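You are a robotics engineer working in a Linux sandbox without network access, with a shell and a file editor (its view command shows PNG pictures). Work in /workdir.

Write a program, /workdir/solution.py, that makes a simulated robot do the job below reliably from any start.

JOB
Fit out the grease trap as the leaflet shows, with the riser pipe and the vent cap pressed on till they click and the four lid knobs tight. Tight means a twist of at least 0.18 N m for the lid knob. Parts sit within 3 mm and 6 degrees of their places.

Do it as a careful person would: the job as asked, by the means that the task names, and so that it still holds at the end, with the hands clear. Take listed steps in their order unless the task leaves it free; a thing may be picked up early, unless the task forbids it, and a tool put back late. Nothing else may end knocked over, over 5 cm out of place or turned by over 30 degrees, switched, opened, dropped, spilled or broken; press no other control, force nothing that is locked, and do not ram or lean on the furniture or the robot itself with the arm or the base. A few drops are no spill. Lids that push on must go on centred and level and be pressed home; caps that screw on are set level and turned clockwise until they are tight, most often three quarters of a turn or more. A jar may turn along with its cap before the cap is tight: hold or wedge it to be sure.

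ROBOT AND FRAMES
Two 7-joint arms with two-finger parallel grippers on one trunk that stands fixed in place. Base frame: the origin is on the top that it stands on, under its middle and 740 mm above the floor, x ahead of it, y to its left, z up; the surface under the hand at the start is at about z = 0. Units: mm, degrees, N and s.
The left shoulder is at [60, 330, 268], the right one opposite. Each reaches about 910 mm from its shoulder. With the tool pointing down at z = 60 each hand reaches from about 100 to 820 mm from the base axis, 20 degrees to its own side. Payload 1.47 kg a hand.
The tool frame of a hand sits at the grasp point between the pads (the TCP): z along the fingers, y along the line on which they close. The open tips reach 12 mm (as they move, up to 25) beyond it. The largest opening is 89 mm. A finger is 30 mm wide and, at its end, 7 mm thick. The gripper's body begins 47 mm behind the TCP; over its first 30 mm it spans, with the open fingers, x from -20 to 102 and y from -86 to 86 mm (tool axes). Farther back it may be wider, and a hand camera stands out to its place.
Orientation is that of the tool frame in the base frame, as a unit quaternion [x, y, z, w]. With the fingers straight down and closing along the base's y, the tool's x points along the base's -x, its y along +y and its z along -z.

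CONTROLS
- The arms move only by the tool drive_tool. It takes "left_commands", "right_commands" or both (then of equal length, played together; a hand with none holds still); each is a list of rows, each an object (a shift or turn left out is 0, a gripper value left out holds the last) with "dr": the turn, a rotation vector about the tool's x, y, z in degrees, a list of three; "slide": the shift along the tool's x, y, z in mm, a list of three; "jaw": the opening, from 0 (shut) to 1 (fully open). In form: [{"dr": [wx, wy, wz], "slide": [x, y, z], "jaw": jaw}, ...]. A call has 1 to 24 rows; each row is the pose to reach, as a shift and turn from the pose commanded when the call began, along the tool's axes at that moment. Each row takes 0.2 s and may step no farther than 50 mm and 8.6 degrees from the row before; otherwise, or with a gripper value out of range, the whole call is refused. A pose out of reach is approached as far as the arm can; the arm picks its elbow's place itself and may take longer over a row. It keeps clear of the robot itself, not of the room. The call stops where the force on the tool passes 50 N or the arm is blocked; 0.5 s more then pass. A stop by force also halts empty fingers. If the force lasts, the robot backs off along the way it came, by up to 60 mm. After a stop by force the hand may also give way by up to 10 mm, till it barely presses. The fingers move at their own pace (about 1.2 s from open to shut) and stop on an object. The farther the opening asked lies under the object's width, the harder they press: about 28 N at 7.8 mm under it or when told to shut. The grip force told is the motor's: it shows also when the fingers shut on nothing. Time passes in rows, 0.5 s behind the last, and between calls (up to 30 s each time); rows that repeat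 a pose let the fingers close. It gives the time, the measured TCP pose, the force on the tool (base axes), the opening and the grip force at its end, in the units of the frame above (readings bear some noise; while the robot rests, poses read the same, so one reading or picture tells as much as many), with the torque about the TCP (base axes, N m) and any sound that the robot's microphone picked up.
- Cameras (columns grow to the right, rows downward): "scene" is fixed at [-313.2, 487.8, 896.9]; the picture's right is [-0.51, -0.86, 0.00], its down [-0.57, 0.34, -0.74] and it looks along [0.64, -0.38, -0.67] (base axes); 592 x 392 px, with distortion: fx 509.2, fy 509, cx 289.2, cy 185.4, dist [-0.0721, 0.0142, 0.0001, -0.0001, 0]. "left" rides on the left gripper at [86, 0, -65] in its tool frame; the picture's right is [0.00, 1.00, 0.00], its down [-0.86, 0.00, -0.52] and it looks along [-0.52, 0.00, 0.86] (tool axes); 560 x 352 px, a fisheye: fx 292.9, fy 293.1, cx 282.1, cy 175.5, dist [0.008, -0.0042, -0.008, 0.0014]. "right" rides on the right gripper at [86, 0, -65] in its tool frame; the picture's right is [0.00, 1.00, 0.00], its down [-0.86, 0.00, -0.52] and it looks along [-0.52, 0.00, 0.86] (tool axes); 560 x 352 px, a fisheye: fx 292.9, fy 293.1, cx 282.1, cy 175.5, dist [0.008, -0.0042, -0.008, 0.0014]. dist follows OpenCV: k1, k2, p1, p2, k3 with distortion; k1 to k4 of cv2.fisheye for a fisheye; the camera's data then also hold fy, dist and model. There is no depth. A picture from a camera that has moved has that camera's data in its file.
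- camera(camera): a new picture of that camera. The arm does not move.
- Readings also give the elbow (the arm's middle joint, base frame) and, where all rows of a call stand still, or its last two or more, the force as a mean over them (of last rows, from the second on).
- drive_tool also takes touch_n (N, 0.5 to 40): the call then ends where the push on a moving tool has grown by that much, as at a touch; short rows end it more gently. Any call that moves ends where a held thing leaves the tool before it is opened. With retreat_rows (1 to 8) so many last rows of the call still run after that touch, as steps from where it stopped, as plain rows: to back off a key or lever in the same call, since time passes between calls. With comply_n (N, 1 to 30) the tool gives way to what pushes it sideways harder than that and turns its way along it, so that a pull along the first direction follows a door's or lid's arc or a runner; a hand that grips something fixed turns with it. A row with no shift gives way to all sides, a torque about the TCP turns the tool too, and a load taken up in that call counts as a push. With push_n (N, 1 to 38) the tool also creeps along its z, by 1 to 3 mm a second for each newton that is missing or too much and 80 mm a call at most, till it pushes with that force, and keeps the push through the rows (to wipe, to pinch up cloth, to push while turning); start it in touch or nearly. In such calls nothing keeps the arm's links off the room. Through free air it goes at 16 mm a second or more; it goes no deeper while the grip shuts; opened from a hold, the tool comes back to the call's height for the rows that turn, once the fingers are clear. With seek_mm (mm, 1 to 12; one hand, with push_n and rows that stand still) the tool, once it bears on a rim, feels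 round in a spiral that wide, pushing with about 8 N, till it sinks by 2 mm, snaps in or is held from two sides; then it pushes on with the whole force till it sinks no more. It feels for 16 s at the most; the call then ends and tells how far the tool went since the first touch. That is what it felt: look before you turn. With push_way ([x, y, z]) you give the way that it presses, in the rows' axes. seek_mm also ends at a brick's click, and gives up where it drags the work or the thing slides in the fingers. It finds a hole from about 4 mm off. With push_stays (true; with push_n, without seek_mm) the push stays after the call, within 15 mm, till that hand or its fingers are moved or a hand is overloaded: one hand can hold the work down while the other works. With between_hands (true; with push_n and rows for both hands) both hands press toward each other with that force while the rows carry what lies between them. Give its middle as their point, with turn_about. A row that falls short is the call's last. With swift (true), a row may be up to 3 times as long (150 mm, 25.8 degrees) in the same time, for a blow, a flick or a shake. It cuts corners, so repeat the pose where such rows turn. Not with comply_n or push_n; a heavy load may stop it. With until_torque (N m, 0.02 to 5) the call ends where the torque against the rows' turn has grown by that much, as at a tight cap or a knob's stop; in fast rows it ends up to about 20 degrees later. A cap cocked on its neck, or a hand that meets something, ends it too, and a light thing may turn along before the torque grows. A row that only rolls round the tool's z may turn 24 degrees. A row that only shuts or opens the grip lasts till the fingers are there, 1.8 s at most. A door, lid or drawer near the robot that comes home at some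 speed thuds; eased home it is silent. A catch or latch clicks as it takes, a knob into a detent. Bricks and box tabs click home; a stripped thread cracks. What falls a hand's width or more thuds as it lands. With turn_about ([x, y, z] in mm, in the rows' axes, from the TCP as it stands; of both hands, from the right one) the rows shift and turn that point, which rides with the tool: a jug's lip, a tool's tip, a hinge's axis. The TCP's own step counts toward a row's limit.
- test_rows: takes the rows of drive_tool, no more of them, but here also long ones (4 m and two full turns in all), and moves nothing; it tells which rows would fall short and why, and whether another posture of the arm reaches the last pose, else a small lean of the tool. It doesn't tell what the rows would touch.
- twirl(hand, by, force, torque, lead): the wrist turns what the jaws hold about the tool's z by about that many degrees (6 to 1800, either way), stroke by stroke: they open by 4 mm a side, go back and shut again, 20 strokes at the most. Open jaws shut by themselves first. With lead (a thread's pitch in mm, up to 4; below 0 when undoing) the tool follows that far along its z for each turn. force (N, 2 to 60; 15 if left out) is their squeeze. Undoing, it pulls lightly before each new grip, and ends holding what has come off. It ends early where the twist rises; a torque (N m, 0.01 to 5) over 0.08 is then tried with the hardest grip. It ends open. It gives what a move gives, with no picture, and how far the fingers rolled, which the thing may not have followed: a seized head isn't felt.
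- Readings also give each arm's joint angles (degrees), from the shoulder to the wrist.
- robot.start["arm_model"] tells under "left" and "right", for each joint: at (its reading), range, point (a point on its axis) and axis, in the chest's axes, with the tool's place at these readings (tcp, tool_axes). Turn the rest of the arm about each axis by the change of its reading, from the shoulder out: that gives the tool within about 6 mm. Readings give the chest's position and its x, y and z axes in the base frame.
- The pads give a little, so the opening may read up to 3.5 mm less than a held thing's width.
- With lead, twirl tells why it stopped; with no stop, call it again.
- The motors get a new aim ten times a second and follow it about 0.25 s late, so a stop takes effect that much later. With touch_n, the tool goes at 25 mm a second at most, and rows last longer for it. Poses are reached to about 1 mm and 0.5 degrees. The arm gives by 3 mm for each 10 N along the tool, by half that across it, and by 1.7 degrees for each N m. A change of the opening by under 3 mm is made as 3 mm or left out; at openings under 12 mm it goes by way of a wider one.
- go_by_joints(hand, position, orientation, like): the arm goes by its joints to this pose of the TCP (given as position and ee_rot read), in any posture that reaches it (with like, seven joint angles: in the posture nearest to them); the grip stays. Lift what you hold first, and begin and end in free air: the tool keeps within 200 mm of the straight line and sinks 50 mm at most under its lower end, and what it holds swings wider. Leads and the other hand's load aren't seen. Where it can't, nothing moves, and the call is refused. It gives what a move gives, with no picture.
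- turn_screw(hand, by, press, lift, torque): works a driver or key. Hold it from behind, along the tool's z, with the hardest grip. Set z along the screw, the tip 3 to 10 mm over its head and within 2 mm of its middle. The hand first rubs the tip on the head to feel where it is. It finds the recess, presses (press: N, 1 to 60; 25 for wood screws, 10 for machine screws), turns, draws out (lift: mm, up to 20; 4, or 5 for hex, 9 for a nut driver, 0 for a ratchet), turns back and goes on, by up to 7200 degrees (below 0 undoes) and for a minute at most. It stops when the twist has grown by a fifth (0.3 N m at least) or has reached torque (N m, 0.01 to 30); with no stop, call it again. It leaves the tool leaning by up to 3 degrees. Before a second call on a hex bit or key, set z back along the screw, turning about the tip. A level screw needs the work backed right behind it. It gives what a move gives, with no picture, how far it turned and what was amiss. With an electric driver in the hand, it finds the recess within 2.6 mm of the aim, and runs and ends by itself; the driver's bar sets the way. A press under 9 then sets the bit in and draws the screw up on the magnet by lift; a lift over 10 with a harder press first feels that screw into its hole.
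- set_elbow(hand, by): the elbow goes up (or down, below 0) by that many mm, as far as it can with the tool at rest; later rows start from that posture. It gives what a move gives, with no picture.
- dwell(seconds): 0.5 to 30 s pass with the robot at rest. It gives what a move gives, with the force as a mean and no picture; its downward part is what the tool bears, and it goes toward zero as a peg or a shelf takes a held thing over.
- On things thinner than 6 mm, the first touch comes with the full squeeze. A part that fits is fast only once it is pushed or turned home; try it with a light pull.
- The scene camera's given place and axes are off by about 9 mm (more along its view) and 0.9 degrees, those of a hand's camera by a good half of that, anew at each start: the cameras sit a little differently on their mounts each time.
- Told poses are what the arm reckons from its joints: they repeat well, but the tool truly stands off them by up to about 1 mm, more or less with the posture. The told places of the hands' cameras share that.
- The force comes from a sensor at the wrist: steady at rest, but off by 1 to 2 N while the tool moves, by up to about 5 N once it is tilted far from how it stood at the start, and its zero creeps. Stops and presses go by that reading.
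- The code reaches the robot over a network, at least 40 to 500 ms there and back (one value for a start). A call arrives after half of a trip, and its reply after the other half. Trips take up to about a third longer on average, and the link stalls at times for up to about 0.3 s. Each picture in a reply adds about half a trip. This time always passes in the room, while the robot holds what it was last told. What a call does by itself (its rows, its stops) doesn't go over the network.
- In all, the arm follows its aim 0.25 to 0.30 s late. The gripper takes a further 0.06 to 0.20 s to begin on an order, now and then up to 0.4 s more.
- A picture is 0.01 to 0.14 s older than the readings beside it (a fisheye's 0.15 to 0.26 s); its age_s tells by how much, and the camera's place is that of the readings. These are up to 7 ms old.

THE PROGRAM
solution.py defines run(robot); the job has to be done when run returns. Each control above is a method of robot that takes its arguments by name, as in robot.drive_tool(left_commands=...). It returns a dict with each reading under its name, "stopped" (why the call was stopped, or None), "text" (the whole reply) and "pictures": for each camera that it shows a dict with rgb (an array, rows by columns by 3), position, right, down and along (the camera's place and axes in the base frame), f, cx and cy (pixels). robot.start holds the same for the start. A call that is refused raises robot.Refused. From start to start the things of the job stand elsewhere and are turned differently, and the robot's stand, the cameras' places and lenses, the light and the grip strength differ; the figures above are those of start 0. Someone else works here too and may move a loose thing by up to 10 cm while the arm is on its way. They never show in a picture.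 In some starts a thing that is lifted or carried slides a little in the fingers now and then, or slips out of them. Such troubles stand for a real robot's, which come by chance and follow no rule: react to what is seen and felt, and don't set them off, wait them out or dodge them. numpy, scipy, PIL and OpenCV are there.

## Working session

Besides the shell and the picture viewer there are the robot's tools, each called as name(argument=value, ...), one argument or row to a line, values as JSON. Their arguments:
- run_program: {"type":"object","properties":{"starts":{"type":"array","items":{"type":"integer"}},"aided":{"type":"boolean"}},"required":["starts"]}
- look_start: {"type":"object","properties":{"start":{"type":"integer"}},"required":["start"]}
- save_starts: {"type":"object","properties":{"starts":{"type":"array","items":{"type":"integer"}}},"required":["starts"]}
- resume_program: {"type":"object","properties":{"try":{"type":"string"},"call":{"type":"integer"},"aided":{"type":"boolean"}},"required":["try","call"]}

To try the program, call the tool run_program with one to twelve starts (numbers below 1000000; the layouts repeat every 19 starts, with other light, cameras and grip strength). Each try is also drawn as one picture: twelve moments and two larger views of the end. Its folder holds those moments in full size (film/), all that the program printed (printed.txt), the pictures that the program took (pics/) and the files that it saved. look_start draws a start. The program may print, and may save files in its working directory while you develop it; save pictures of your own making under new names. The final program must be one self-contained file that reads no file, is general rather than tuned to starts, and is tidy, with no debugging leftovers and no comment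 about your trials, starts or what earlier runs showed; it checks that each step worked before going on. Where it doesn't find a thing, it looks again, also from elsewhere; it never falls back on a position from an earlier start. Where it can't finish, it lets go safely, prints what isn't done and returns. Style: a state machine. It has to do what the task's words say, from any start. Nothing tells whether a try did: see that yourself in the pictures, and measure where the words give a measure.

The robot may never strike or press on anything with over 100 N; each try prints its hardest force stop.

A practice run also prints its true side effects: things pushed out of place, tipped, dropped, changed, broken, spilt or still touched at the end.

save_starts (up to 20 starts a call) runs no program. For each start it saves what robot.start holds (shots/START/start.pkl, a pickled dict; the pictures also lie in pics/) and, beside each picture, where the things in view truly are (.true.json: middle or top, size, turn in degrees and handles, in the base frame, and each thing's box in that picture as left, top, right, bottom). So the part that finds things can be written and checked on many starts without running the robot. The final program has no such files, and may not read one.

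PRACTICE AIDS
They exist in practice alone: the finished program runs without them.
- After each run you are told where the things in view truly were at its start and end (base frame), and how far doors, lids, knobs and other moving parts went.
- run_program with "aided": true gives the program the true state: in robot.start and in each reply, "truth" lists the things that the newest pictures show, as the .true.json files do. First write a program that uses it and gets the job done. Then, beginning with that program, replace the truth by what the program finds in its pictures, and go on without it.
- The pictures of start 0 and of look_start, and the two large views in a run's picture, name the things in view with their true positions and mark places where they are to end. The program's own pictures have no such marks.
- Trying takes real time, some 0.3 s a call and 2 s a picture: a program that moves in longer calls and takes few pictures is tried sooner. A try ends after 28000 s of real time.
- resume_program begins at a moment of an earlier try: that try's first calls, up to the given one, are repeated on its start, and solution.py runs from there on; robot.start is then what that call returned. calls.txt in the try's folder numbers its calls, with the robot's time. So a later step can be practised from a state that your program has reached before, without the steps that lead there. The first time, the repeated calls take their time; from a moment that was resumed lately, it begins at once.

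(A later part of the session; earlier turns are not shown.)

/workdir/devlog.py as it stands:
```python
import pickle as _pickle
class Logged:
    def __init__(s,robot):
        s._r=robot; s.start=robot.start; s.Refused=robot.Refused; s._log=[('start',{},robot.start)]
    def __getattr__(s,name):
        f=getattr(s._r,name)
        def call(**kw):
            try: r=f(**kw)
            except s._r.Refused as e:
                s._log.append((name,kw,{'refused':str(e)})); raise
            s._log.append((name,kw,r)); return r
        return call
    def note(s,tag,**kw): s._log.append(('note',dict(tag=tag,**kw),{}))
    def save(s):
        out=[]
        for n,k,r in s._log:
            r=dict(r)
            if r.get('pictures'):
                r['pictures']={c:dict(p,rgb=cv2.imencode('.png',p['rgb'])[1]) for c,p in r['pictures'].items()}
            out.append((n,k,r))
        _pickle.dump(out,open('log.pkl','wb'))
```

```bash
cd /workdir && grep -v "^\[.*\(CHOOSE\|PLAN\)" runs/014_start19/printed.txt | head -105 | cut -c1-210
```

```text
[0 t0 cpu0] SURVEY 
[53 t81 cpu31] LOCATE riser
   59 inspect riser [(0.35, 0.57), (0.14, 0.24)] at [317.  165.6  34.6] t0.3 err [-0.   0.6  0.6] true t0
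   59 socket riser 1.5 at [317.  165.6  34.6] t0.3 err [-0.   0.6  0.6] true t0
   plan right lean 0 w 37 cost 2.8 (1.7 1.2) op 56 48 seat [ 335. -150.   60.] tilt 0
[59 t123 cpu33] PICK riser
   64 refit riser (0.47, 0.99, 1.3) at [317.3 164.4  34. ] t0.0 err [ 0.3 -0.6  0. ] true t0
   64 socket riser 3.4 at [317.3 164.4  34. ] t0.0 err [ 0.3 -0.6  0. ] true t0
   67 gripped right 37.1 
[69 t144 cpu33] INSERT riser
   72 load riser [(0.63, [-0.4, 0.6, -0.0, -0.0, -0.0, 0.0]), (0.71, [0.3, 0.6, -0.7, -0.0, 0.1, 0.0])] at [ 334.7 -150.1  211.8] t0.2 err [-0.3  0.9 -0.2] true t0
   72 refit tank (0.73, 0.99, 0.9) at [334.7 -59.4  67. ] t0.0 err [-0.3  0.6  0. ] true t0 dyaw 0.0
   76 load riser [(0.62, [-0.0, 0.1, 0.0, 0.0, -0.0, -0.0]), (0.62, [0.2, 0.1, -0.2, -0.0, 0.1, 0.0])] at [ 334.6 -149.4  104.9] t0.1 err [-0.4  0.6  0.9] true t0
   76 refit tank (0.58, 0.82, 1.3) at [334.5 -59.2  67. ] t0.0 err [-0.5  0.8  0. ] true t0 dyaw 0.3
   78 inserted right 1.5 
   79 pushed right 1.4 
Setback in INSERT: the right hand was stopped on its way up: out of reach
[82 t164 cpu34] RECOVER riser
[83 t165 cpu34] PRESS riser
   88 refit tank (0.64, 0.91, 0.6) at [334.6 -59.3  67. ] t0.0 err [-0.4  0.7  0. ] true t0 dyaw 0.2
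   90 press touch right 1.9 
   91 press right (14, (1.6), 0, array([-3.2, -2.3, 12.3]), 25.6) 
   92 press right (24, (0.1), 1, array([-5. , -5.7, 23.6]), 25.9) 
[94 t180 cpu34] VERIFY riser
   100 refit tank (0.53, 1.0, 1.8) at [335.6 -59.3  67. ] t0.0 err [0.6 0.7 0. ] true t0 dyaw -0.1
   100 refit riser (0.6, 1.0, 1.1) at [ 335.5 -149.7   81. ] t0.6 err [0.5 0.3 1. ] true t0
[100 t193 cpu34] LOCATE inlet baffle
   108 inspect inlet baffle [(0.49, 0.6)] at [396.6 345.6  59.7] t0.5 err [0.6 0.6 0.7] true t0 dyaw 0.2
   plan left lean 0 w 12 cost 2.7 (1.7 1.0) op 31 23 seat [336. -14.  13.] tilt 0
[108 t208 cpu35] PICK inlet baffle
   113 refit inlet baffle (0.73, 0.64, 1.5) at [396.9 344.8  59. ] t0.0 err [ 0.9 -0.2 -0. ] true t0 dyaw 0.0
   116 gripped left 11.9 
[118 t227 cpu35] INSERT inlet baffle
   121 load inlet baffle [(0.57, [-0.5, 0.5, -0.0, 0.0, -0.0, -0.0]), (0.7, [-1.1, 0.3, 3.8, 0.4, -0.1, 0.1])] at [336.5 -14.5 231.5] t0.5 err [ 1.5  0.5 -1.5] true t0 dyaw -0.1
   121 refit tank (0.68, 1.0, 1.4) at [335.3 -60.   67. ] t0.0 err [0.3 0.  0. ] true t0 dyaw 0.1
   125 load inlet baffle [(0.6, [0.0, 0.0, 0.0, -0.0, 0.0, -0.0]), (0.59, [1.4, 0.2, -0.6, -0.2, 1.0, 0.1])] at [335.7 -14.9 179.3] t0.3 err [ 0.7  0.1 -0.7] true t0 dyaw -0.0
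   125 refit tank (0.67, 1.0, 0.3) at [335.4 -59.8  67. ] t0.0 err [0.4 0.2 0. ] true t0 dyaw 0.1
   127 inserted left -1.5 
[130 t247 cpu36] VERIFY inlet baffle
   136 refit tank (0.63, 1.0, 0.9) at [334.9 -60.1  67. ] t0.0 err [-0.1 -0.1  0. ] true t0 dyaw -0.1
   136 refit inlet baffle (0.59, 0.62, 3.1) at [335.2 -16.4  62.2] t1.8 err [ 0.2 -1.4  0.2] true t0 dyaw -0.2
[136 t258 cpu36] LOCATE outlet baffle
   142 inspect outlet baffle [(0.17, 0.23)] at [407.  294.7  56.3] t1.1 err [ 0.  -1.3 -0.7] true t0 dyaw 6.5
   151 inspect outlet baffle [(0.47, 0.57)] at [407.4 296.3  56.8] t0.4 err [ 0.4  0.3 -0.2] true t0 dyaw -0.3
   157 inspect outlet baffle [(0.18, 0.24), (0.06, 0.24)] at [398.1 294.4  49.2] t4.3 err [-8.9 -1.6 -7.8] true t0 dyaw 6.6
   plan left lean 0 w 12 cost 7.1 (1.5 5.5) op 31 19 seat [ 335. -110.   13.] tilt 0
[157 t293 cpu40] PICK outlet baffle
   162 refit outlet baffle (0.68, 0.64, 0.9) at [407.4 295.7  57. ] t0.0 err [ 0.4 -0.3  0. ] true t0 dyaw 0.1
   165 gripped left 11.9 
[167 t312 cpu40] INSERT outlet baffle
   170 load outlet baffle [(0.53, [-1.3, 0.5, 0.0, 0.0, -0.0, -0.2]), (0.69, [-1.2, 0.3, 5.2, 0.3, -0.6, -0.0])] at [ 336.2 -109.6  228.9] t0.7 err [ 1.2  0.4 -1.1] true t0 dyaw -0.1
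   170 refit tank (0.77, 1.0, 0.4) at [335.2 -60.   67. ] t0.0 err [0.2 0.  0. ] true t0 dyaw -0.0
   174 load outlet baffle [(0.56, [0.1, 0.0, 0.0, 0.0, -0.0, 0.0]), (0.57, [0.9, 0.2, -0.3, -0.2, 0.8, 0.0])] at [ 334.6 -109.9  177.1] t0.1 err [ 0.6  1.1 -0.9] true t0 dyaw -0.1
   174 refit tank (0.75, 1.0, 0.9) at [335.1 -59.3  67. ] t0.0 err [0.1 0.7 0. ] true t0 dyaw 0.1
   176 inserted left -1.1 
[179 t332 cpu40] VERIFY outlet baffle
   185 refit tank (0.69, 1.0, 1.3) at [335.  -60.4  67. ] t0.0 err [-0.  -0.4  0. ] true t0 dyaw -0.0
   185 refit outlet baffle (0.63, 0.66, 2.5) at [ 335.7 -109.6   60.2] t1.1 err [0.7 0.4 0.2] true t0 dyaw 0.0
[185 t340 cpu41] LOCATE basket
   191 inspect basket [(0.38, 0.57)] at [430.9 209.4  56.7] t0.8 err [ 0.9  0.4 -2.3] true t0 dyaw -0.2
   plan left lean 0 w 12 cost 3.0 (1.4 1.7) op 31 23 seat [335.  26.  13.] tilt 0
[191 t348 cpu43] PICK basket
   196 refit basket (0.68, 0.99, 1.1) at [430.8 209.8  58.5] t0.0 err [ 0.8  0.8 -0.5] true t0 dyaw 0.1
   199 gripped left 11.9 
[201 t373 cpu43] INSERT basket
   204 load basket [(0.67, [-0.9, 0.7, -0.0, -0.0, 0.0, -0.2]), (0.66, [-0.8, 0.6, 0.3, 0.2, -0.2, -0.1])] at [336.2  26.8 235.4] t0.2 err [1.2 0.8 0.4] true t0 dyaw 0.2
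   204 refit tank (0.57, 1.0, 1.4) at [335.3 -59.5  67. ] t0.0 err [0.3 0.5 0. ] true t0 dyaw 0.1
   208 load basket [(0.67, [0.0, -0.0, -0.0, -0.0, -0.0, 0.1]), (0.67, [0.2, -0.1, 0.0, 0.4, -0.3, 0.2])] at [334.9  26.6 178.7] t0.2 err [0.9 0.6 0.7] true t0 dyaw 0.1
   208 refit tank (0.61, 1.0, 0.4) at [335.  -59.2  67. ] t0.0 err [0.  0.8 0. ] true t0 dyaw 0.2
   210 inserted left -0.1 
[213 t393 cpu43] VERIFY basket
   219 refit tank (0.69, 0.79, 1.0) at [334.7 -59.9  67. ] t0.0 err [-0.3  0.1  0. ] true t0 dyaw 0.0
   219 refit basket (0.66, 0.86, 1.6) at [333.3  25.7  61.3] t0.5 err [-0.7 -0.3 -0.7] true t0 dyaw -0.0
[219 t402 cpu44] LOCATE lid
   227 inspect lid [(0.68, 0.74)] at [ 318.9 -395.4   38.6] t0.3 err [-0.1 -0.4  0.6] true t0 dyaw 179.6
   plan right lean 0 w 11 cost 4.9 (4.0 0.9) op 30 22 seat [335. -60. 119.] tilt 0
   233 inspect tank [(0.5, 0.6)] at [335.3 -59.6  67. ] t0.0 err [0.3 0.4 0. ] true t0 dyaw 0.0
[233 t427 cpu49] PICK lid
   238 refit lid (0.7, 0.94, 1.2) at [ 320.  -395.    38.6] t0.0 err [1.  0.  0.6] true t0 dyaw 179.6
   241 gripped right 11.9 
[243 t447 cpu49] INSERT lid
   246 load lid [(0.47, [0.1, 0.6, -0.0, 0.0, -0.0, -0.1]), (0.5, [0.1, 0.5, 0.1, -0.1, 0.2, 0.0])] at [334.7 -60.2 204.8] t0.3 err [-0.3 -0.2  0.8] true t0 dyaw -179.7
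   250 load lid [(0.46, [-0.0, -0.0, -0.0, 0.0, 0.0, 0.0]), (0.48, [-0.0, -0.1, 0.1, -0.0, 0.2, 0.1])] at [335.2 -59.7 163.1] t0.3 err [-0.8  0.3  1.1] true t0 dyaw -179.8
   252 inserted right 0.8 
[255 t463 cpu49] VERIFY lid
   255 refit closed tank (0.0, 0.0, 0.0) at [335.3 -59.6  67. ] t0.0 err [0.3 0.4 0. ] true t0 dyaw 0.0
   255 refit lid (0.0, 0.0, 0.0) at [335.3 -59.6 137.5] t0.0 err [-0.7  0.4 -0.5] true t0 dyaw -180.0
[255 t463 cpu49] LOCATE knob
A view was left out: it found no way there; nothing moved
A view was left out: it found no way there; nothing moved
A view was left out: it found no way there; nothing moved
A view was left out: it found no way there; nothing moved
   259 inspect knob [] 
   271 inspect knob [(0.36, 0.77), (0.1, 0.34)] at [199.2 313.4  17.7] t0.0 err [ 0.2  0.4 -0.3] true t0
   277 inspect knob [(0.33, 0.56)] at [194.8 310.5  13. ] t0.0 err [-4.2 -2.5 -5. ] true t0
   plan right lean 0 w 27 cost 7.6 (2.9 4.2) op 46 38 seat [ 250. -160.  124.] tilt 0
[277 t491 cpu57] PICK knob
Setback in PICK: it found no way there; nothing moved
[283 t507 cpu57] RECOVER knob
[283 t507 cpu57] LOCATE knob
A view was left out: it found no way there; nothing moved
   291 inspect knob [(0.31, 0.53)] at [192.1 318.2  11.6] t0.0 err [-6.9  5.2 -6.4] true t0
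   plan right lean 0 w 27 cost 9.0 (4.8 4.2) op 46 38 seat [ 250. -160.  124.] tilt 0
[291 t521 cpu65] PICK knob
Setback in PICK: it found no way there; nothing moved
```

```bash
cd /workdir && grep -v "^\[.*\(CHOOSE\|PLAN\)" runs/014_start28/printed.txt | head -68 | cut -c1-210
```

```text
[0 t0 cpu0] SURVEY 
[53 t82 cpu32] LOCATE riser
   59 inspect riser [(0.41, 0.47), (0.05, 0.12)] at [277.3 346.6  18.1] t91.0 err [-0.7 -0.4 -0.9] true t92
   59 socket riser 2.4 at [277.3 346.6  18.1] t91.0 err [-0.7 -0.4 -0.9] true t92
   plan left lean -60 w 37 cost 10.6 (2.4 1.7) op 56 48 spot [664. 300.   0.] tilt 0
[59 t124 cpu39] PICK riser
   67 refit riser (0.53, 1.0, 0.6) at [276.8 346.4  18.1] t91.0 err [-1.2 -0.6 -0.9] true t92
   67 socket riser 4.4 at [276.8 346.4  18.1] t91.0 err [-1.2 -0.6 -0.9] true t92
   70 gripped left 37.2 
[72 t158 cpu39] SET_DOWN riser
   75 load riser [(0.6, [-0.8, 0.6, 0.0, 0.0, 0.0, 0.0]), (0.7, [0.4, 0.6, -0.8, -0.0, -0.6, -0.0])] at [663.1 300.6 211.9] t0.8 err [-0.9  0.6 -0.1] true t1
   77 set down left 0.3 
[80 t178 cpu39] LOCATE riser
   86 inspect riser [(0.46, 0.63), (0.14, 0.26), (0.1, 0.22), (0.07, 0.14)] at [665.  300.4  26.5] t0.1 err [-0.   0.4  0.5] true t0
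   86 socket riser 6.7 at [665.  300.4  26.5] t0.1 err [-0.   0.4  0.5] true t0
   plan left lean 0 w 37 cost 3.3 (1.5 1.7) op 56 48 seat [ 335. -250.   60.] tilt 0
[86 t185 cpu41] PICK riser
   91 refit riser (0.6, 0.86, 0.5) at [665.5 300.6  26. ] t0.0 err [0.5 0.6 0. ] true t0
   91 socket riser 7.8 at [665.5 300.6  26. ] t0.0 err [0.5 0.6 0. ] true t0
   94 gripped left 36.4 
[96 t208 cpu41] INSERT riser
   100 load riser [(0.61, [0.1, 0.4, -0.0, 0.0, 0.0, 0.0]), (0.63, [0.7, 0.5, -0.5, 0.0, -0.1, 0.0])] at [ 335.3 -249.8  210.7] t0.2 err [ 0.3  0.2 -0.3] true t0
   100 refit tank (0.77, 1.0, 1.4) at [ 335.5 -160.2   67. ] t0.0 err [ 0.5 -0.2  0. ] true t0 dyaw -0.1
   104 load riser [(0.62, [0.1, -0.0, -0.0, 0.0, 0.0, 0.0]), (0.63, [0.6, 0.0, -0.5, 0.0, -0.0, 0.0])] at [ 335.5 -250.2  104.7] t0.2 err [ 0.5 -0.2 -0.3] true t0
   104 refit tank (0.58, 1.0, 0.6) at [ 335.7 -160.    67. ] t0.0 err [0.7 0.  0. ] true t0 dyaw -0.0
   106 inserted left 1.4 
   107 pushed left 1.2 
[110 t227 cpu41] PRESS riser
   115 refit tank (0.62, 1.0, 0.3) at [ 335.6 -159.8   67. ] t0.0 err [0.6 0.2 0. ] true t0 dyaw -0.1
   117 press touch left 1.2 
   118 press left (14, (0.6), 0, array([-2.4,  3.7, 14.5]), 26.0) 
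   119 press left (24, (-0.2), 1, array([-6. , 12.1, 25.3]), 22.9) 
[121 t244 cpu41] VERIFY riser
   127 refit tank (0.62, 1.0, 1.4) at [ 334.8 -159.6   67. ] t0.0 err [-0.2  0.4  0. ] true t0 dyaw 0.1
   127 refit riser (0.64, 1.0, 0.8) at [ 335.1 -250.    80.5] t0.6 err [ 0.1 -0.   0.5] true t0
[127 t252 cpu42] LOCATE inlet baffle
   133 inspect inlet baffle [(0.43, 0.51)] at [396.6 245.2  58.1] t0.3 err [-0.4  0.2 -0.9] true t0 dyaw -0.2
   plan left lean 0 w 12 cost 2.7 (1.7 1.0) op 31 23 seat [ 335. -115.   13.] tilt 0
[133 t262 cpu43] PICK inlet baffle
   138 refit inlet baffle (0.72, 0.62, 0.7) at [396.3 245.8  59. ] t0.0 err [-0.7  0.8  0. ] true t0 dyaw 0.0
   141 gripped left 12.0 
[143 t283 cpu43] INSERT inlet baffle
   146 load inlet baffle [(0.61, [0.2, 0.4, -0.0, 0.0, 0.0, -0.0]), (0.72, [-1.0, 0.2, 1.6, 0.4, 0.0, 0.1])] at [ 336.3 -113.   234.6] t0.2 err [ 1.3  1.  -1.4] true t0 dyaw 0.3
   146 refit tank (0.66, 1.0, 0.6) at [ 335.1 -159.5   67. ] t0.0 err [0.1 0.5 0. ] true t0 dyaw 0.1
   150 load inlet baffle [(0.63, [0.0, 0.1, 0.0, 0.0, -0.0, -0.1]), (0.64, [0.1, 0.1, -0.2, 0.0, -0.0, -0.1])] at [ 335.3 -114.7  179.1] t0.2 err [ 1.3  0.3 -0.9] true t0 dyaw 0.4
   150 refit tank (0.69, 1.0, 0.4) at [ 335.4 -159.3   67. ] t0.0 err [0.4 0.7 0. ] true t0 dyaw -0.0
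   152 inserted left -1.3 
[155 t303 cpu43] VERIFY inlet baffle
   161 refit tank (0.63, 1.0, 0.7) at [ 334.9 -159.9   67. ] t0.0 err [-0.1  0.1  0. ] true t0 dyaw 0.0
   161 refit inlet baffle (0.6, 0.63, 1.6) at [ 334.5 -114.6   62. ] t1.3 err [-0.5  1.4  0. ] true t0 dyaw -0.1
[161 t311 cpu44] LOCATE outlet baffle
   167 inspect outlet baffle [(0.3, 0.36), (0.07, 0.27)] at [403.6 196.6  54. ] t1.8 err [-3.4  0.6 -3. ] true t0 dyaw -1.7
   plan left lean 0 w 12 cost 6.8 (1.3 5.6) op 31 19 seat [ 335. -210.   13.] tilt 0
[167 t321 cpu45] PICK outlet baffle
   172 refit outlet baffle (0.68, 0.63, 5.2) at [406.5 196.9  57. ] t0.0 err [-0.5  0.9  0. ] true t0 dyaw 0.1
   175 gripped left 12.0 
[177 t340 cpu45] INSERT outlet baffle
   180 load outlet baffle [(0.45, [-2.5, 0.5, 0.0, -0.0, 0.0, -0.2]), (0.52, [-3.9, 0.2, 2.5, 0.4, -1.3, 0.1])] at [ 338.5 -208.1  234.3] t0.2 err [ 1.5  0.9 10.3] true t0 dyaw 0.3
   180 refit tank (0.75, 1.0, 0.6) at [ 335.3 -160.1   67. ] t0.0 err [ 0.3 -0.1  0. ] true t0 dyaw 0.0
   184 load outlet baffle [(0.43, [-2.8, -0.0, 0.0, -0.0, -0.0, 0.0]), (0.43, [0.7, 0.0, -2.6, 0.2, 1.9, 0.0])] at [ 338.1 -209.6  176.7] t0.2 err [ 4.1  0.4 10.7] true t0 dyaw 0.3
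   184 refit tank (0.76, 1.0, 0.3) at [ 335.3 -159.8   67. ] t0.0 err [0.3 0.2 0. ] true t0 dyaw 0.0
   186 inserted left 113.6 
   188 sought left 10.5 
Setback in INSERT: the outlet baffle did not go in
[188 t366 cpu46] RECOVER outlet baffle
[189 t367 cpu46] INSERT outlet baffle
   192 load outlet baffle [(0.41, [-0.2, 0.2, 0.0, -0.0, -0.0, -0.2]), (0.44, [2.1, -0.1, 0.5, 0.5, 2.8, 0.0])] at [ 340.7 -209.2  233.9] t0.1 err [3.7 0.8 9.9] true t1 dyaw 0.5
   192 refit tank (0.74, 1.0, 0.2) at [ 335.2 -159.7   67. ] t0.0 err [0.2 0.3 0. ] true t0 dyaw 0.0
```

```bash
cd /workdir && ls && wc -l src/* && cat build.sh mklib.sh
```

```text
T38.pkl
base0.py
build.sh
cal0.py
cal1.py
cal2.py
cal3.py
cal_0.pkl
cal_1.pkl
cal_10.pkl
cal_13.pkl
cal_17.pkl
cal_3.pkl
cal_4.pkl
cal_5.pkl
cal_6.pkl
cal_7.pkl
cfg.txt
col.py
det1.py
det2.py
det3.py
devlog.py
devrun.py
dim1.py
dim2.py
dim3.py
dv.py
lib.py
m0.png
m12.png
m18.png
m6.png
meas.py
mklib.sh
mont.py
om.py
pics
rl.py
runs
s1.txt
s2.txt
shots
sim0.py
solution.py
src
start0
t_data.py
t_man1.py
t_man2.py
t_meas.py
t_settle.py
t_survey.py
tl.py
tmp1.py
v.png
v2.png
x_hand.py
   91 src/a_geom.py
  156 src/b_shapes.py
   99 src/c_arm.py
  227 src/d_view.py
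   79 src/e_fit.py
  147 src/f_parts.py
  146 src/g_find.py
  111 src/h_scene.py
   81 src/i_hand.py
  262 src/j_plan.py
   34 src/k_move.py
  181 src/l_eyes.py
  285 src/m_job.py
 1899 total
#!/bin/bash
# build.sh extra... : core sources followed by the given files
cd /workdir; cat src/[a-y]_*.py "$@" > solution.py; python3 -c "import ast;ast.parse(open('solution.py').read())"
cd /workdir; cat src/[a-y]_*.py devlog.py devrun.py > lib.$$.tmp && mv lib.$$.tmp lib.py
```

```bash
cd /workdir && cat src/a_geom.py src/b_shapes.py src/c_arm.py
```

```text
import itertools
from dataclasses import dataclass, field, replace
from enum import Enum, auto
from functools import cached_property, lru_cache

import cv2
import numpy as np
from scipy import ndimage
from scipy.optimize import least_squares
from scipy.spatial.transform import Rotation

HANDS = ("left", "right")
UP = np.array([0.0, 0.0, 1.0])


# ---------------------------------------------------------------------------
# Poses (4 x 4 matrices; mm and degrees)
# ---------------------------------------------------------------------------

def pose(position=(0, 0, 0), rotation=None):
    T = np.eye(4)
    T[:3, 3] = position
    if rotation is not None:
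        T[:3, :3] = rotation
    return T


def shift(x=0.0, y=0.0, z=0.0):
    return pose((x, y, z))


def turn(x=0.0, y=0.0, z=0.0):
    return pose(rotation=Rotation.from_rotvec((x, y, z), degrees=True).as_matrix())


def twist(six):
    return shift(*six[:3]) @ turn(*six[3:6])


def inv(T):
    return pose(-T[:3, :3].T @ T[:3, 3], T[:3, :3].T)


def apply(T, points):
    return np.asarray(points, float) @ T[:3, :3].T + T[:3, 3]


def rotvec(T):
    return Rotation.from_matrix(T[:3, :3]).as_rotvec(degrees=True)


def unit(v):
    v = np.asarray(v, float)
    return v / np.maximum(np.linalg.norm(v, axis=-1, keepdims=True), 1e-9)


def angle_between(a, b):
    return float(np.degrees(np.arccos(np.clip(unit(a) @ unit(b), -1, 1))))


def ramp(value, low, high):
    return np.clip((value - low) / (high - low), 0, 1)


def heading(v):
    return float(np.degrees(np.arctan2(v[1], v[0])))


def wrap(angle, period=360.0):
    return (angle + period / 2) % period - period / 2


def flat(x, y, z=0.0, yaw=0.0):
    return shift(x, y, z) @ turn(z=yaw)


def tool_pose(position, yaw, pitch=0.0):
    """Fingers down, the camera looking toward yaw; pitch swings the fingers that way too."""
    return pose(position) @ turn(z=yaw) @ turn(y=180 - pitch)


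def raised(T, height):
    return shift(z=height) @ T


def tilt(T):
    return angle_between(T[:3, 2], UP)


def bearing(T):
    return wrap(heading(T[:3, 1]) - 90)


# ---------------------------------------------------------------------------
# Solids, for hiding and for keeping clear
# ---------------------------------------------------------------------------

@dataclass
class Solid:
    """A box, or a cylinder about its z."""
    frame: np.ndarray
    half: np.ndarray
    round: bool = False

    def moved(self, T):
        return Solid(T @ self.frame, self.half, self.round)

    def distance(self, points):
        p = np.abs((points - self.frame[:3, 3]) @ self.frame[:3, :3])
        if self.round:
            d = np.stack([np.hypot(p[..., 0], p[..., 1]) - self.half[0], p[..., 2] - self.half[2]], axis=-1)
        else:
            d = p - self.half
        return np.linalg.norm(np.maximum(d, 0), axis=-1) + np.minimum(d.max(axis=-1), 0)

    def hides(self, points, eye, grow=0.0):
        """Which of the points this solid, made larger by grow, hides from eye."""
        origin = (eye - self.frame[:3, 3]) @ self.frame[:3, :3]
        way = (points - eye) @ self.frame[:3, :3] + 1e-9
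        half = np.maximum(self.half + grow, 0.2)
        a, b = (-half - origin) / way, (half - origin) / way
        enter, leave = np.minimum(a, b).max(axis=-1), np.maximum(a, b).min(axis=-1)
        if self.round:
            square = way[..., 0] ** 2 + way[..., 1] ** 2
            middle = -(way[..., :2] @ origin[:2]) / square
            reach = np.sqrt(np.maximum(middle ** 2 - (origin[:2] @ origin[:2] - half[0] ** 2) / square, 0))
            enter, leave = np.maximum(enter, middle - reach), np.minimum(leave, middle + reach)
        return np.maximum(enter, 0) < np.minimum(leave, 1)

    def skin(self, step):
        """Points on the surface, about step apart."""
        ticks = [np.linspace(-h, h, int(np.ceil(2 * h / step)) + 1) for h in self.half]
        p = np.stack(np.meshgrid(*ticks, indexing="ij"), axis=-1).reshape(-1, 3)
        p = p[np.any(np.abs(p) > self.half - 1e-6, axis=1)]
        if self.round:
            p[:, :2] = unit(p[:, :2]) * np.abs(p[:, :2]).max(axis=1, keepdims=True)
        return apply(self.frame, p)


def box(x, y, z):
    """A box from its ranges; a single number n stands for -n to n."""
    low, high = np.array([(-r, r) if np.isscalar(r) else sorted(r) for r in (x, y, z)], float).T
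    return Solid(pose((low + high) / 2), (high - low) / 2)


def cylinder(radius, z, x=0.0, y=0.0):
    return Solid(shift(x, y, (z[0] + z[1]) / 2), np.array([radius, radius, (z[1] - z[0]) / 2]), True)


def rod(a, b, radius):
    a, b = np.array(a, float), np.array(b, float)
    axis = Rotation.align_vectors([b - a], [UP])[0].as_matrix()
    return Solid(pose((a + b) / 2, axis), np.array([radius, radius, np.linalg.norm(b - a) / 2]), True)


def moved(solids, T):
    return [solid.moved(T) for solid in solids]


def skin(solids, step):
    return np.concatenate([solid.skin(step) for solid in solids])


def clearance(points, solids, limit=40.0):
    """The least distance from the points to the solids and the table, up to limit."""
    points = points.reshape(-1, 3)
    low, high = points.min(axis=0), points.max(axis=0)
    least = limit
    for solid in solids:
        centre, extent = solid.frame[:3, 3], np.abs(solid.frame[:3, :3]) @ solid.half + least
        if np.all((centre + extent > low) & (centre - extent < high)):
            near = points[np.all(np.abs(points - centre) < extent, axis=1)]
            if len(near):
                least = min(least, solid.distance(near).min())
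    return least


# ---------------------------------------------------------------------------
# Edges, as rows of a point and the edge's direction there
# ---------------------------------------------------------------------------

def line(a, b, step=4.0):
    a, b = np.array(a, float), np.array(b, float)
    count = max(2, int(np.linalg.norm(b - a) / step))
    share = (np.arange(count)[:, None] + 0.5) / count
    return np.hstack([a + share * (b - a), np.tile(unit(b - a), (count, 1))])


def rectangle(x, y, z, step=4.0):
    corners = [(-x, -y, z), (x, -y, z), (x, y, z), (-x, y, z)]
    return np.vstack([line(corners[i - 1], corners[i], step) for i in range(4)])


def ring(radius, z, x=0.0, y=0.0, count=32):
    a = np.linspace(0, 2 * np.pi, count, endpoint=False)
    return np.column_stack([x + radius * np.cos(a), y + radius * np.sin(a), z + 0 * a, -np.sin(a), np.cos(a), 0 * a])


def wireframe(solid, step=3.0):
    edges = []
    for axis in range(3):
        for signs in itertools.product((-1, 1), repeat=2):
            ends = [np.insert(signs, axis, end) * solid.half for end in (-1, 1)]
            edges.append(line(*apply(solid.frame, ends), step))
    return np.vstack(edges)


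def flanks(solid, eye, step=2.0):
    """The two straight outlines of a cylinder as seen from eye."""
    local = apply(inv(solid.frame), eye)
    radius, length = solid.half[0], solid.half[2]
    spread = np.arccos(min(1.0, radius / max(np.hypot(*local[:2]), 1e-6)))
    edges = []
    for a in np.arctan2(local[1], local[0]) + np.array([-spread, spread]):
        ends = [(radius * np.cos(a), radius * np.sin(a), z) for z in (-length, length)]
        edges.append(line(*apply(solid.frame, ends), step))
    return np.vstack(edges)


# ---------------------------------------------------------------------------
# The gripper, in its tool frame
# ---------------------------------------------------------------------------

FULL_OPENING = 88.9
NOMINAL_MOUNT = shift(86, 0, -65) @ turn(y=-31.2) @ turn(z=90)


def tip_depth(opening):
    """How far the finger tips reach beyond the TCP; they swing on 55 mm links."""
    return float(np.sqrt(55 ** 2 - (opening / 2 - 8.5) ** 2) - 29.8)


def fingers(opening):
    inner, tip = opening / 2, tip_depth(opening)
    knuckle = np.interp(opening, (0, 40, 89), (54, 71, 87))
    solids = []
    for s in (-1, 1):
        solids += [box(16, (s * inner, s * (inner + 7.5)), (tip - 14, tip)),
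                   box(16, (s * inner, s * (inner + 14)), (tip - 42, tip - 14)),
                   box(14, (s * inner, s * (inner + 25)), (tip - 75, tip - 42)),
                   box(11, (s * inner, s * (inner + 37)), (tip - 75, tip - 51)),
                   box(9, (s * inner, s * knuckle), (tip - 100, tip - 59))]
    return solids


PALM = [box(24, 54, (-160, -46)), box(31, 42, (-100, -52)), box(38, 42, (-160, -100)), box((-62, -31), 19, (-122, -82)),
        rod((37, 0, -125), (86, 0, -92), 7), cylinder(53, (-250, -160)), box(15, 16, (-28, 2)).moved(NOMINAL_MOUNT)]


# ---------------------------------------------------------------------------
# Arm kinematics
# ---------------------------------------------------------------------------

class Arm:
    """Forward and inverse kinematics of one arm, for many postures at once."""

    JOINT_MARGIN = np.array([5, 5, 5, 7, 3, 5, 8])

    def __init__(self, start, hand):
        model = start["arm_model"][hand]
        chest = pose(start["chest position"], np.array(start["chest axes"]).T)
        self.side = 1 if hand == "left" else -1
        self.reference = np.array(model["at"])
        self.low, self.high = np.array(model["range"]).T
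        self.points = apply(chest, model["point"])
        self.axes = unit(np.array(model["axis"]) @ chest[:3, :3].T)
        self.tool = chest @ pose(model["tcp"], Rotation.from_matrix(np.array(model["tool_axes"]).T).as_matrix())
        self.shoulder = self.points[0]
        self.cross = np.array([np.cross(np.eye(3), axis) for axis in self.axes])
        self.rest_pose = tool_pose((60, 680 * self.side, 400), -90 * self.side)
        self.rest_posture = self.postures(self.rest_pose)[0]

    def forward(self, q):
        """Tool poses, joint points and joint axes for the postures in the rows of q."""
        q = np.atleast_2d(q)
        angle = np.radians(q - self.reference)[..., None, None]
        steps = np.eye(3) + np.sin(angle) * self.cross + (1 - np.cos(angle)) * (self.cross @ self.cross)
        R, t = np.tile(np.eye(3), (len(q), 1, 1)), np.zeros((len(q), 3))
        points, axes = np.empty((len(q), 7, 3)), np.empty((len(q), 7, 3))
        for j in range(7):
            points[:, j], axes[:, j] = R @ self.points[j] + t, R @ self.axes[j]
            R = R @ steps[:, j]
            t = points[:, j] - R @ self.points[j]
        T = np.tile(np.eye(4), (len(q), 1, 1))
        T[:, :3, :3], T[:, :3, 3] = R, t
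        return T @ self.tool, points, axes

    def solve(self, goal, seeds, rounds=40):
        """The postures for goal that the seeds lead to; the upper arm's roll stays as seeded."""
        q = np.array(np.atleast_2d(seeds), float)
        for _ in range(rounds):
            T, points, axes = self.forward(q)
            spin = Rotation.from_matrix(goal[:3, :3] @ T[:, :3, :3].transpose(0, 2, 1)).as_rotvec()
            error = np.hstack([goal[:3, 3] - T[:, :3, 3], 300 * spin])
            if np.abs(error).max() < 0.2:
                break
            J = np.concatenate([np.cross(axes, T[:, None, :3, 3] - points), 300 * axes], axis=2)
            J[:, 2] = 0
            step = np.degrees(J @ np.linalg.solve(J.transpose(0, 2, 1) @ J + 100 * np.eye(6), error[..., None]))[..., 0]
            q += step / np.maximum(1, np.abs(step).max(axis=1, keepdims=True) / 30)
        return q, np.abs(error).max(axis=1) < 1

    def allowed(self, q):
        return np.all((q > self.low + self.JOINT_MARGIN) & (q < self.high - self.JOINT_MARGIN), axis=-1)

    def postures(self, goal):
        """Elbow-up postures that reach goal, the most relaxed first."""
        wrist = goal[:3, 3] - 246 * goal[:3, 2] - self.shoulder
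        base = -self.side * heading(wrist)
        seeds = [[base - roll, -10, roll, 120, twist5, twist6, 0]
                 for roll in (0, -35, 35) for twist5, twist6 in ((0, 65), (90, 40), (-90, 40), (170, -60), (-170, -60))]
        q, reached = self.solve(goal, seeds)
        q = wrap(q[reached])
        q = q[self.allowed(q)]
        found = []
        for candidate in sorted(q, key=self.strain):
            if all(np.abs(candidate - other).max() > 5 for other in found):
                found.append(candidate)
        return found

    def legs(self, start, goal):
        """Splits a move by the joints until the tool stays near a straight line on each part."""
        path = self.forward(np.linspace(start, goal, 9))[0][:, :3, 3]
        bulge = np.linalg.norm(path - np.linspace(path[0], path[-1], 9), axis=1).max()
        if bulge < 130 and path[:, 2].min() > min(path[0, 2], path[-1, 2]) - 30:
            return [goal]
        middle = (start + goal) / 2
        return self.legs(start, middle) + self.legs(middle, goal)

    def waypoints(self, start, goal):
        """Postures with the hand held high, between and beside two others."""
        found = []
        for share, swing, (shoulder, elbow) in itertools.product(
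                (0, 0.25, 0.5, 0.75, 1), (0, -25, 25), ((-25, 115), (-10, 95), (-35, 130), (5, 70), (-20, 90))):
            q = start + share * (goal - start)
            found.append([q[0] + swing + q[2], shoulder, 0, elbow, 0, 180 - shoulder - elbow, q[6]])
            if abs(q[4]) > 30:
                found.append([q[0] + swing, shoulder, q[2], elbow, *q[4:]])
        found = np.array(found)
        return found[self.allowed(found)]

    @staticmethod
    def strain(q):
        """How far a posture is from an easy one: stretched, folded, or with the wrist near a stop."""
        return (abs(q[2]) / 35 + max(0, 55 - q[3]) / 10 + max(0, q[3] - 158) / 4 + abs(q[4]) / 90
                + max(0, abs(q[4]) - 110) / 35 + max(0, 20 - abs(q[5])) / 8 + max(0, abs(q[6]) - 140) / 20)
```

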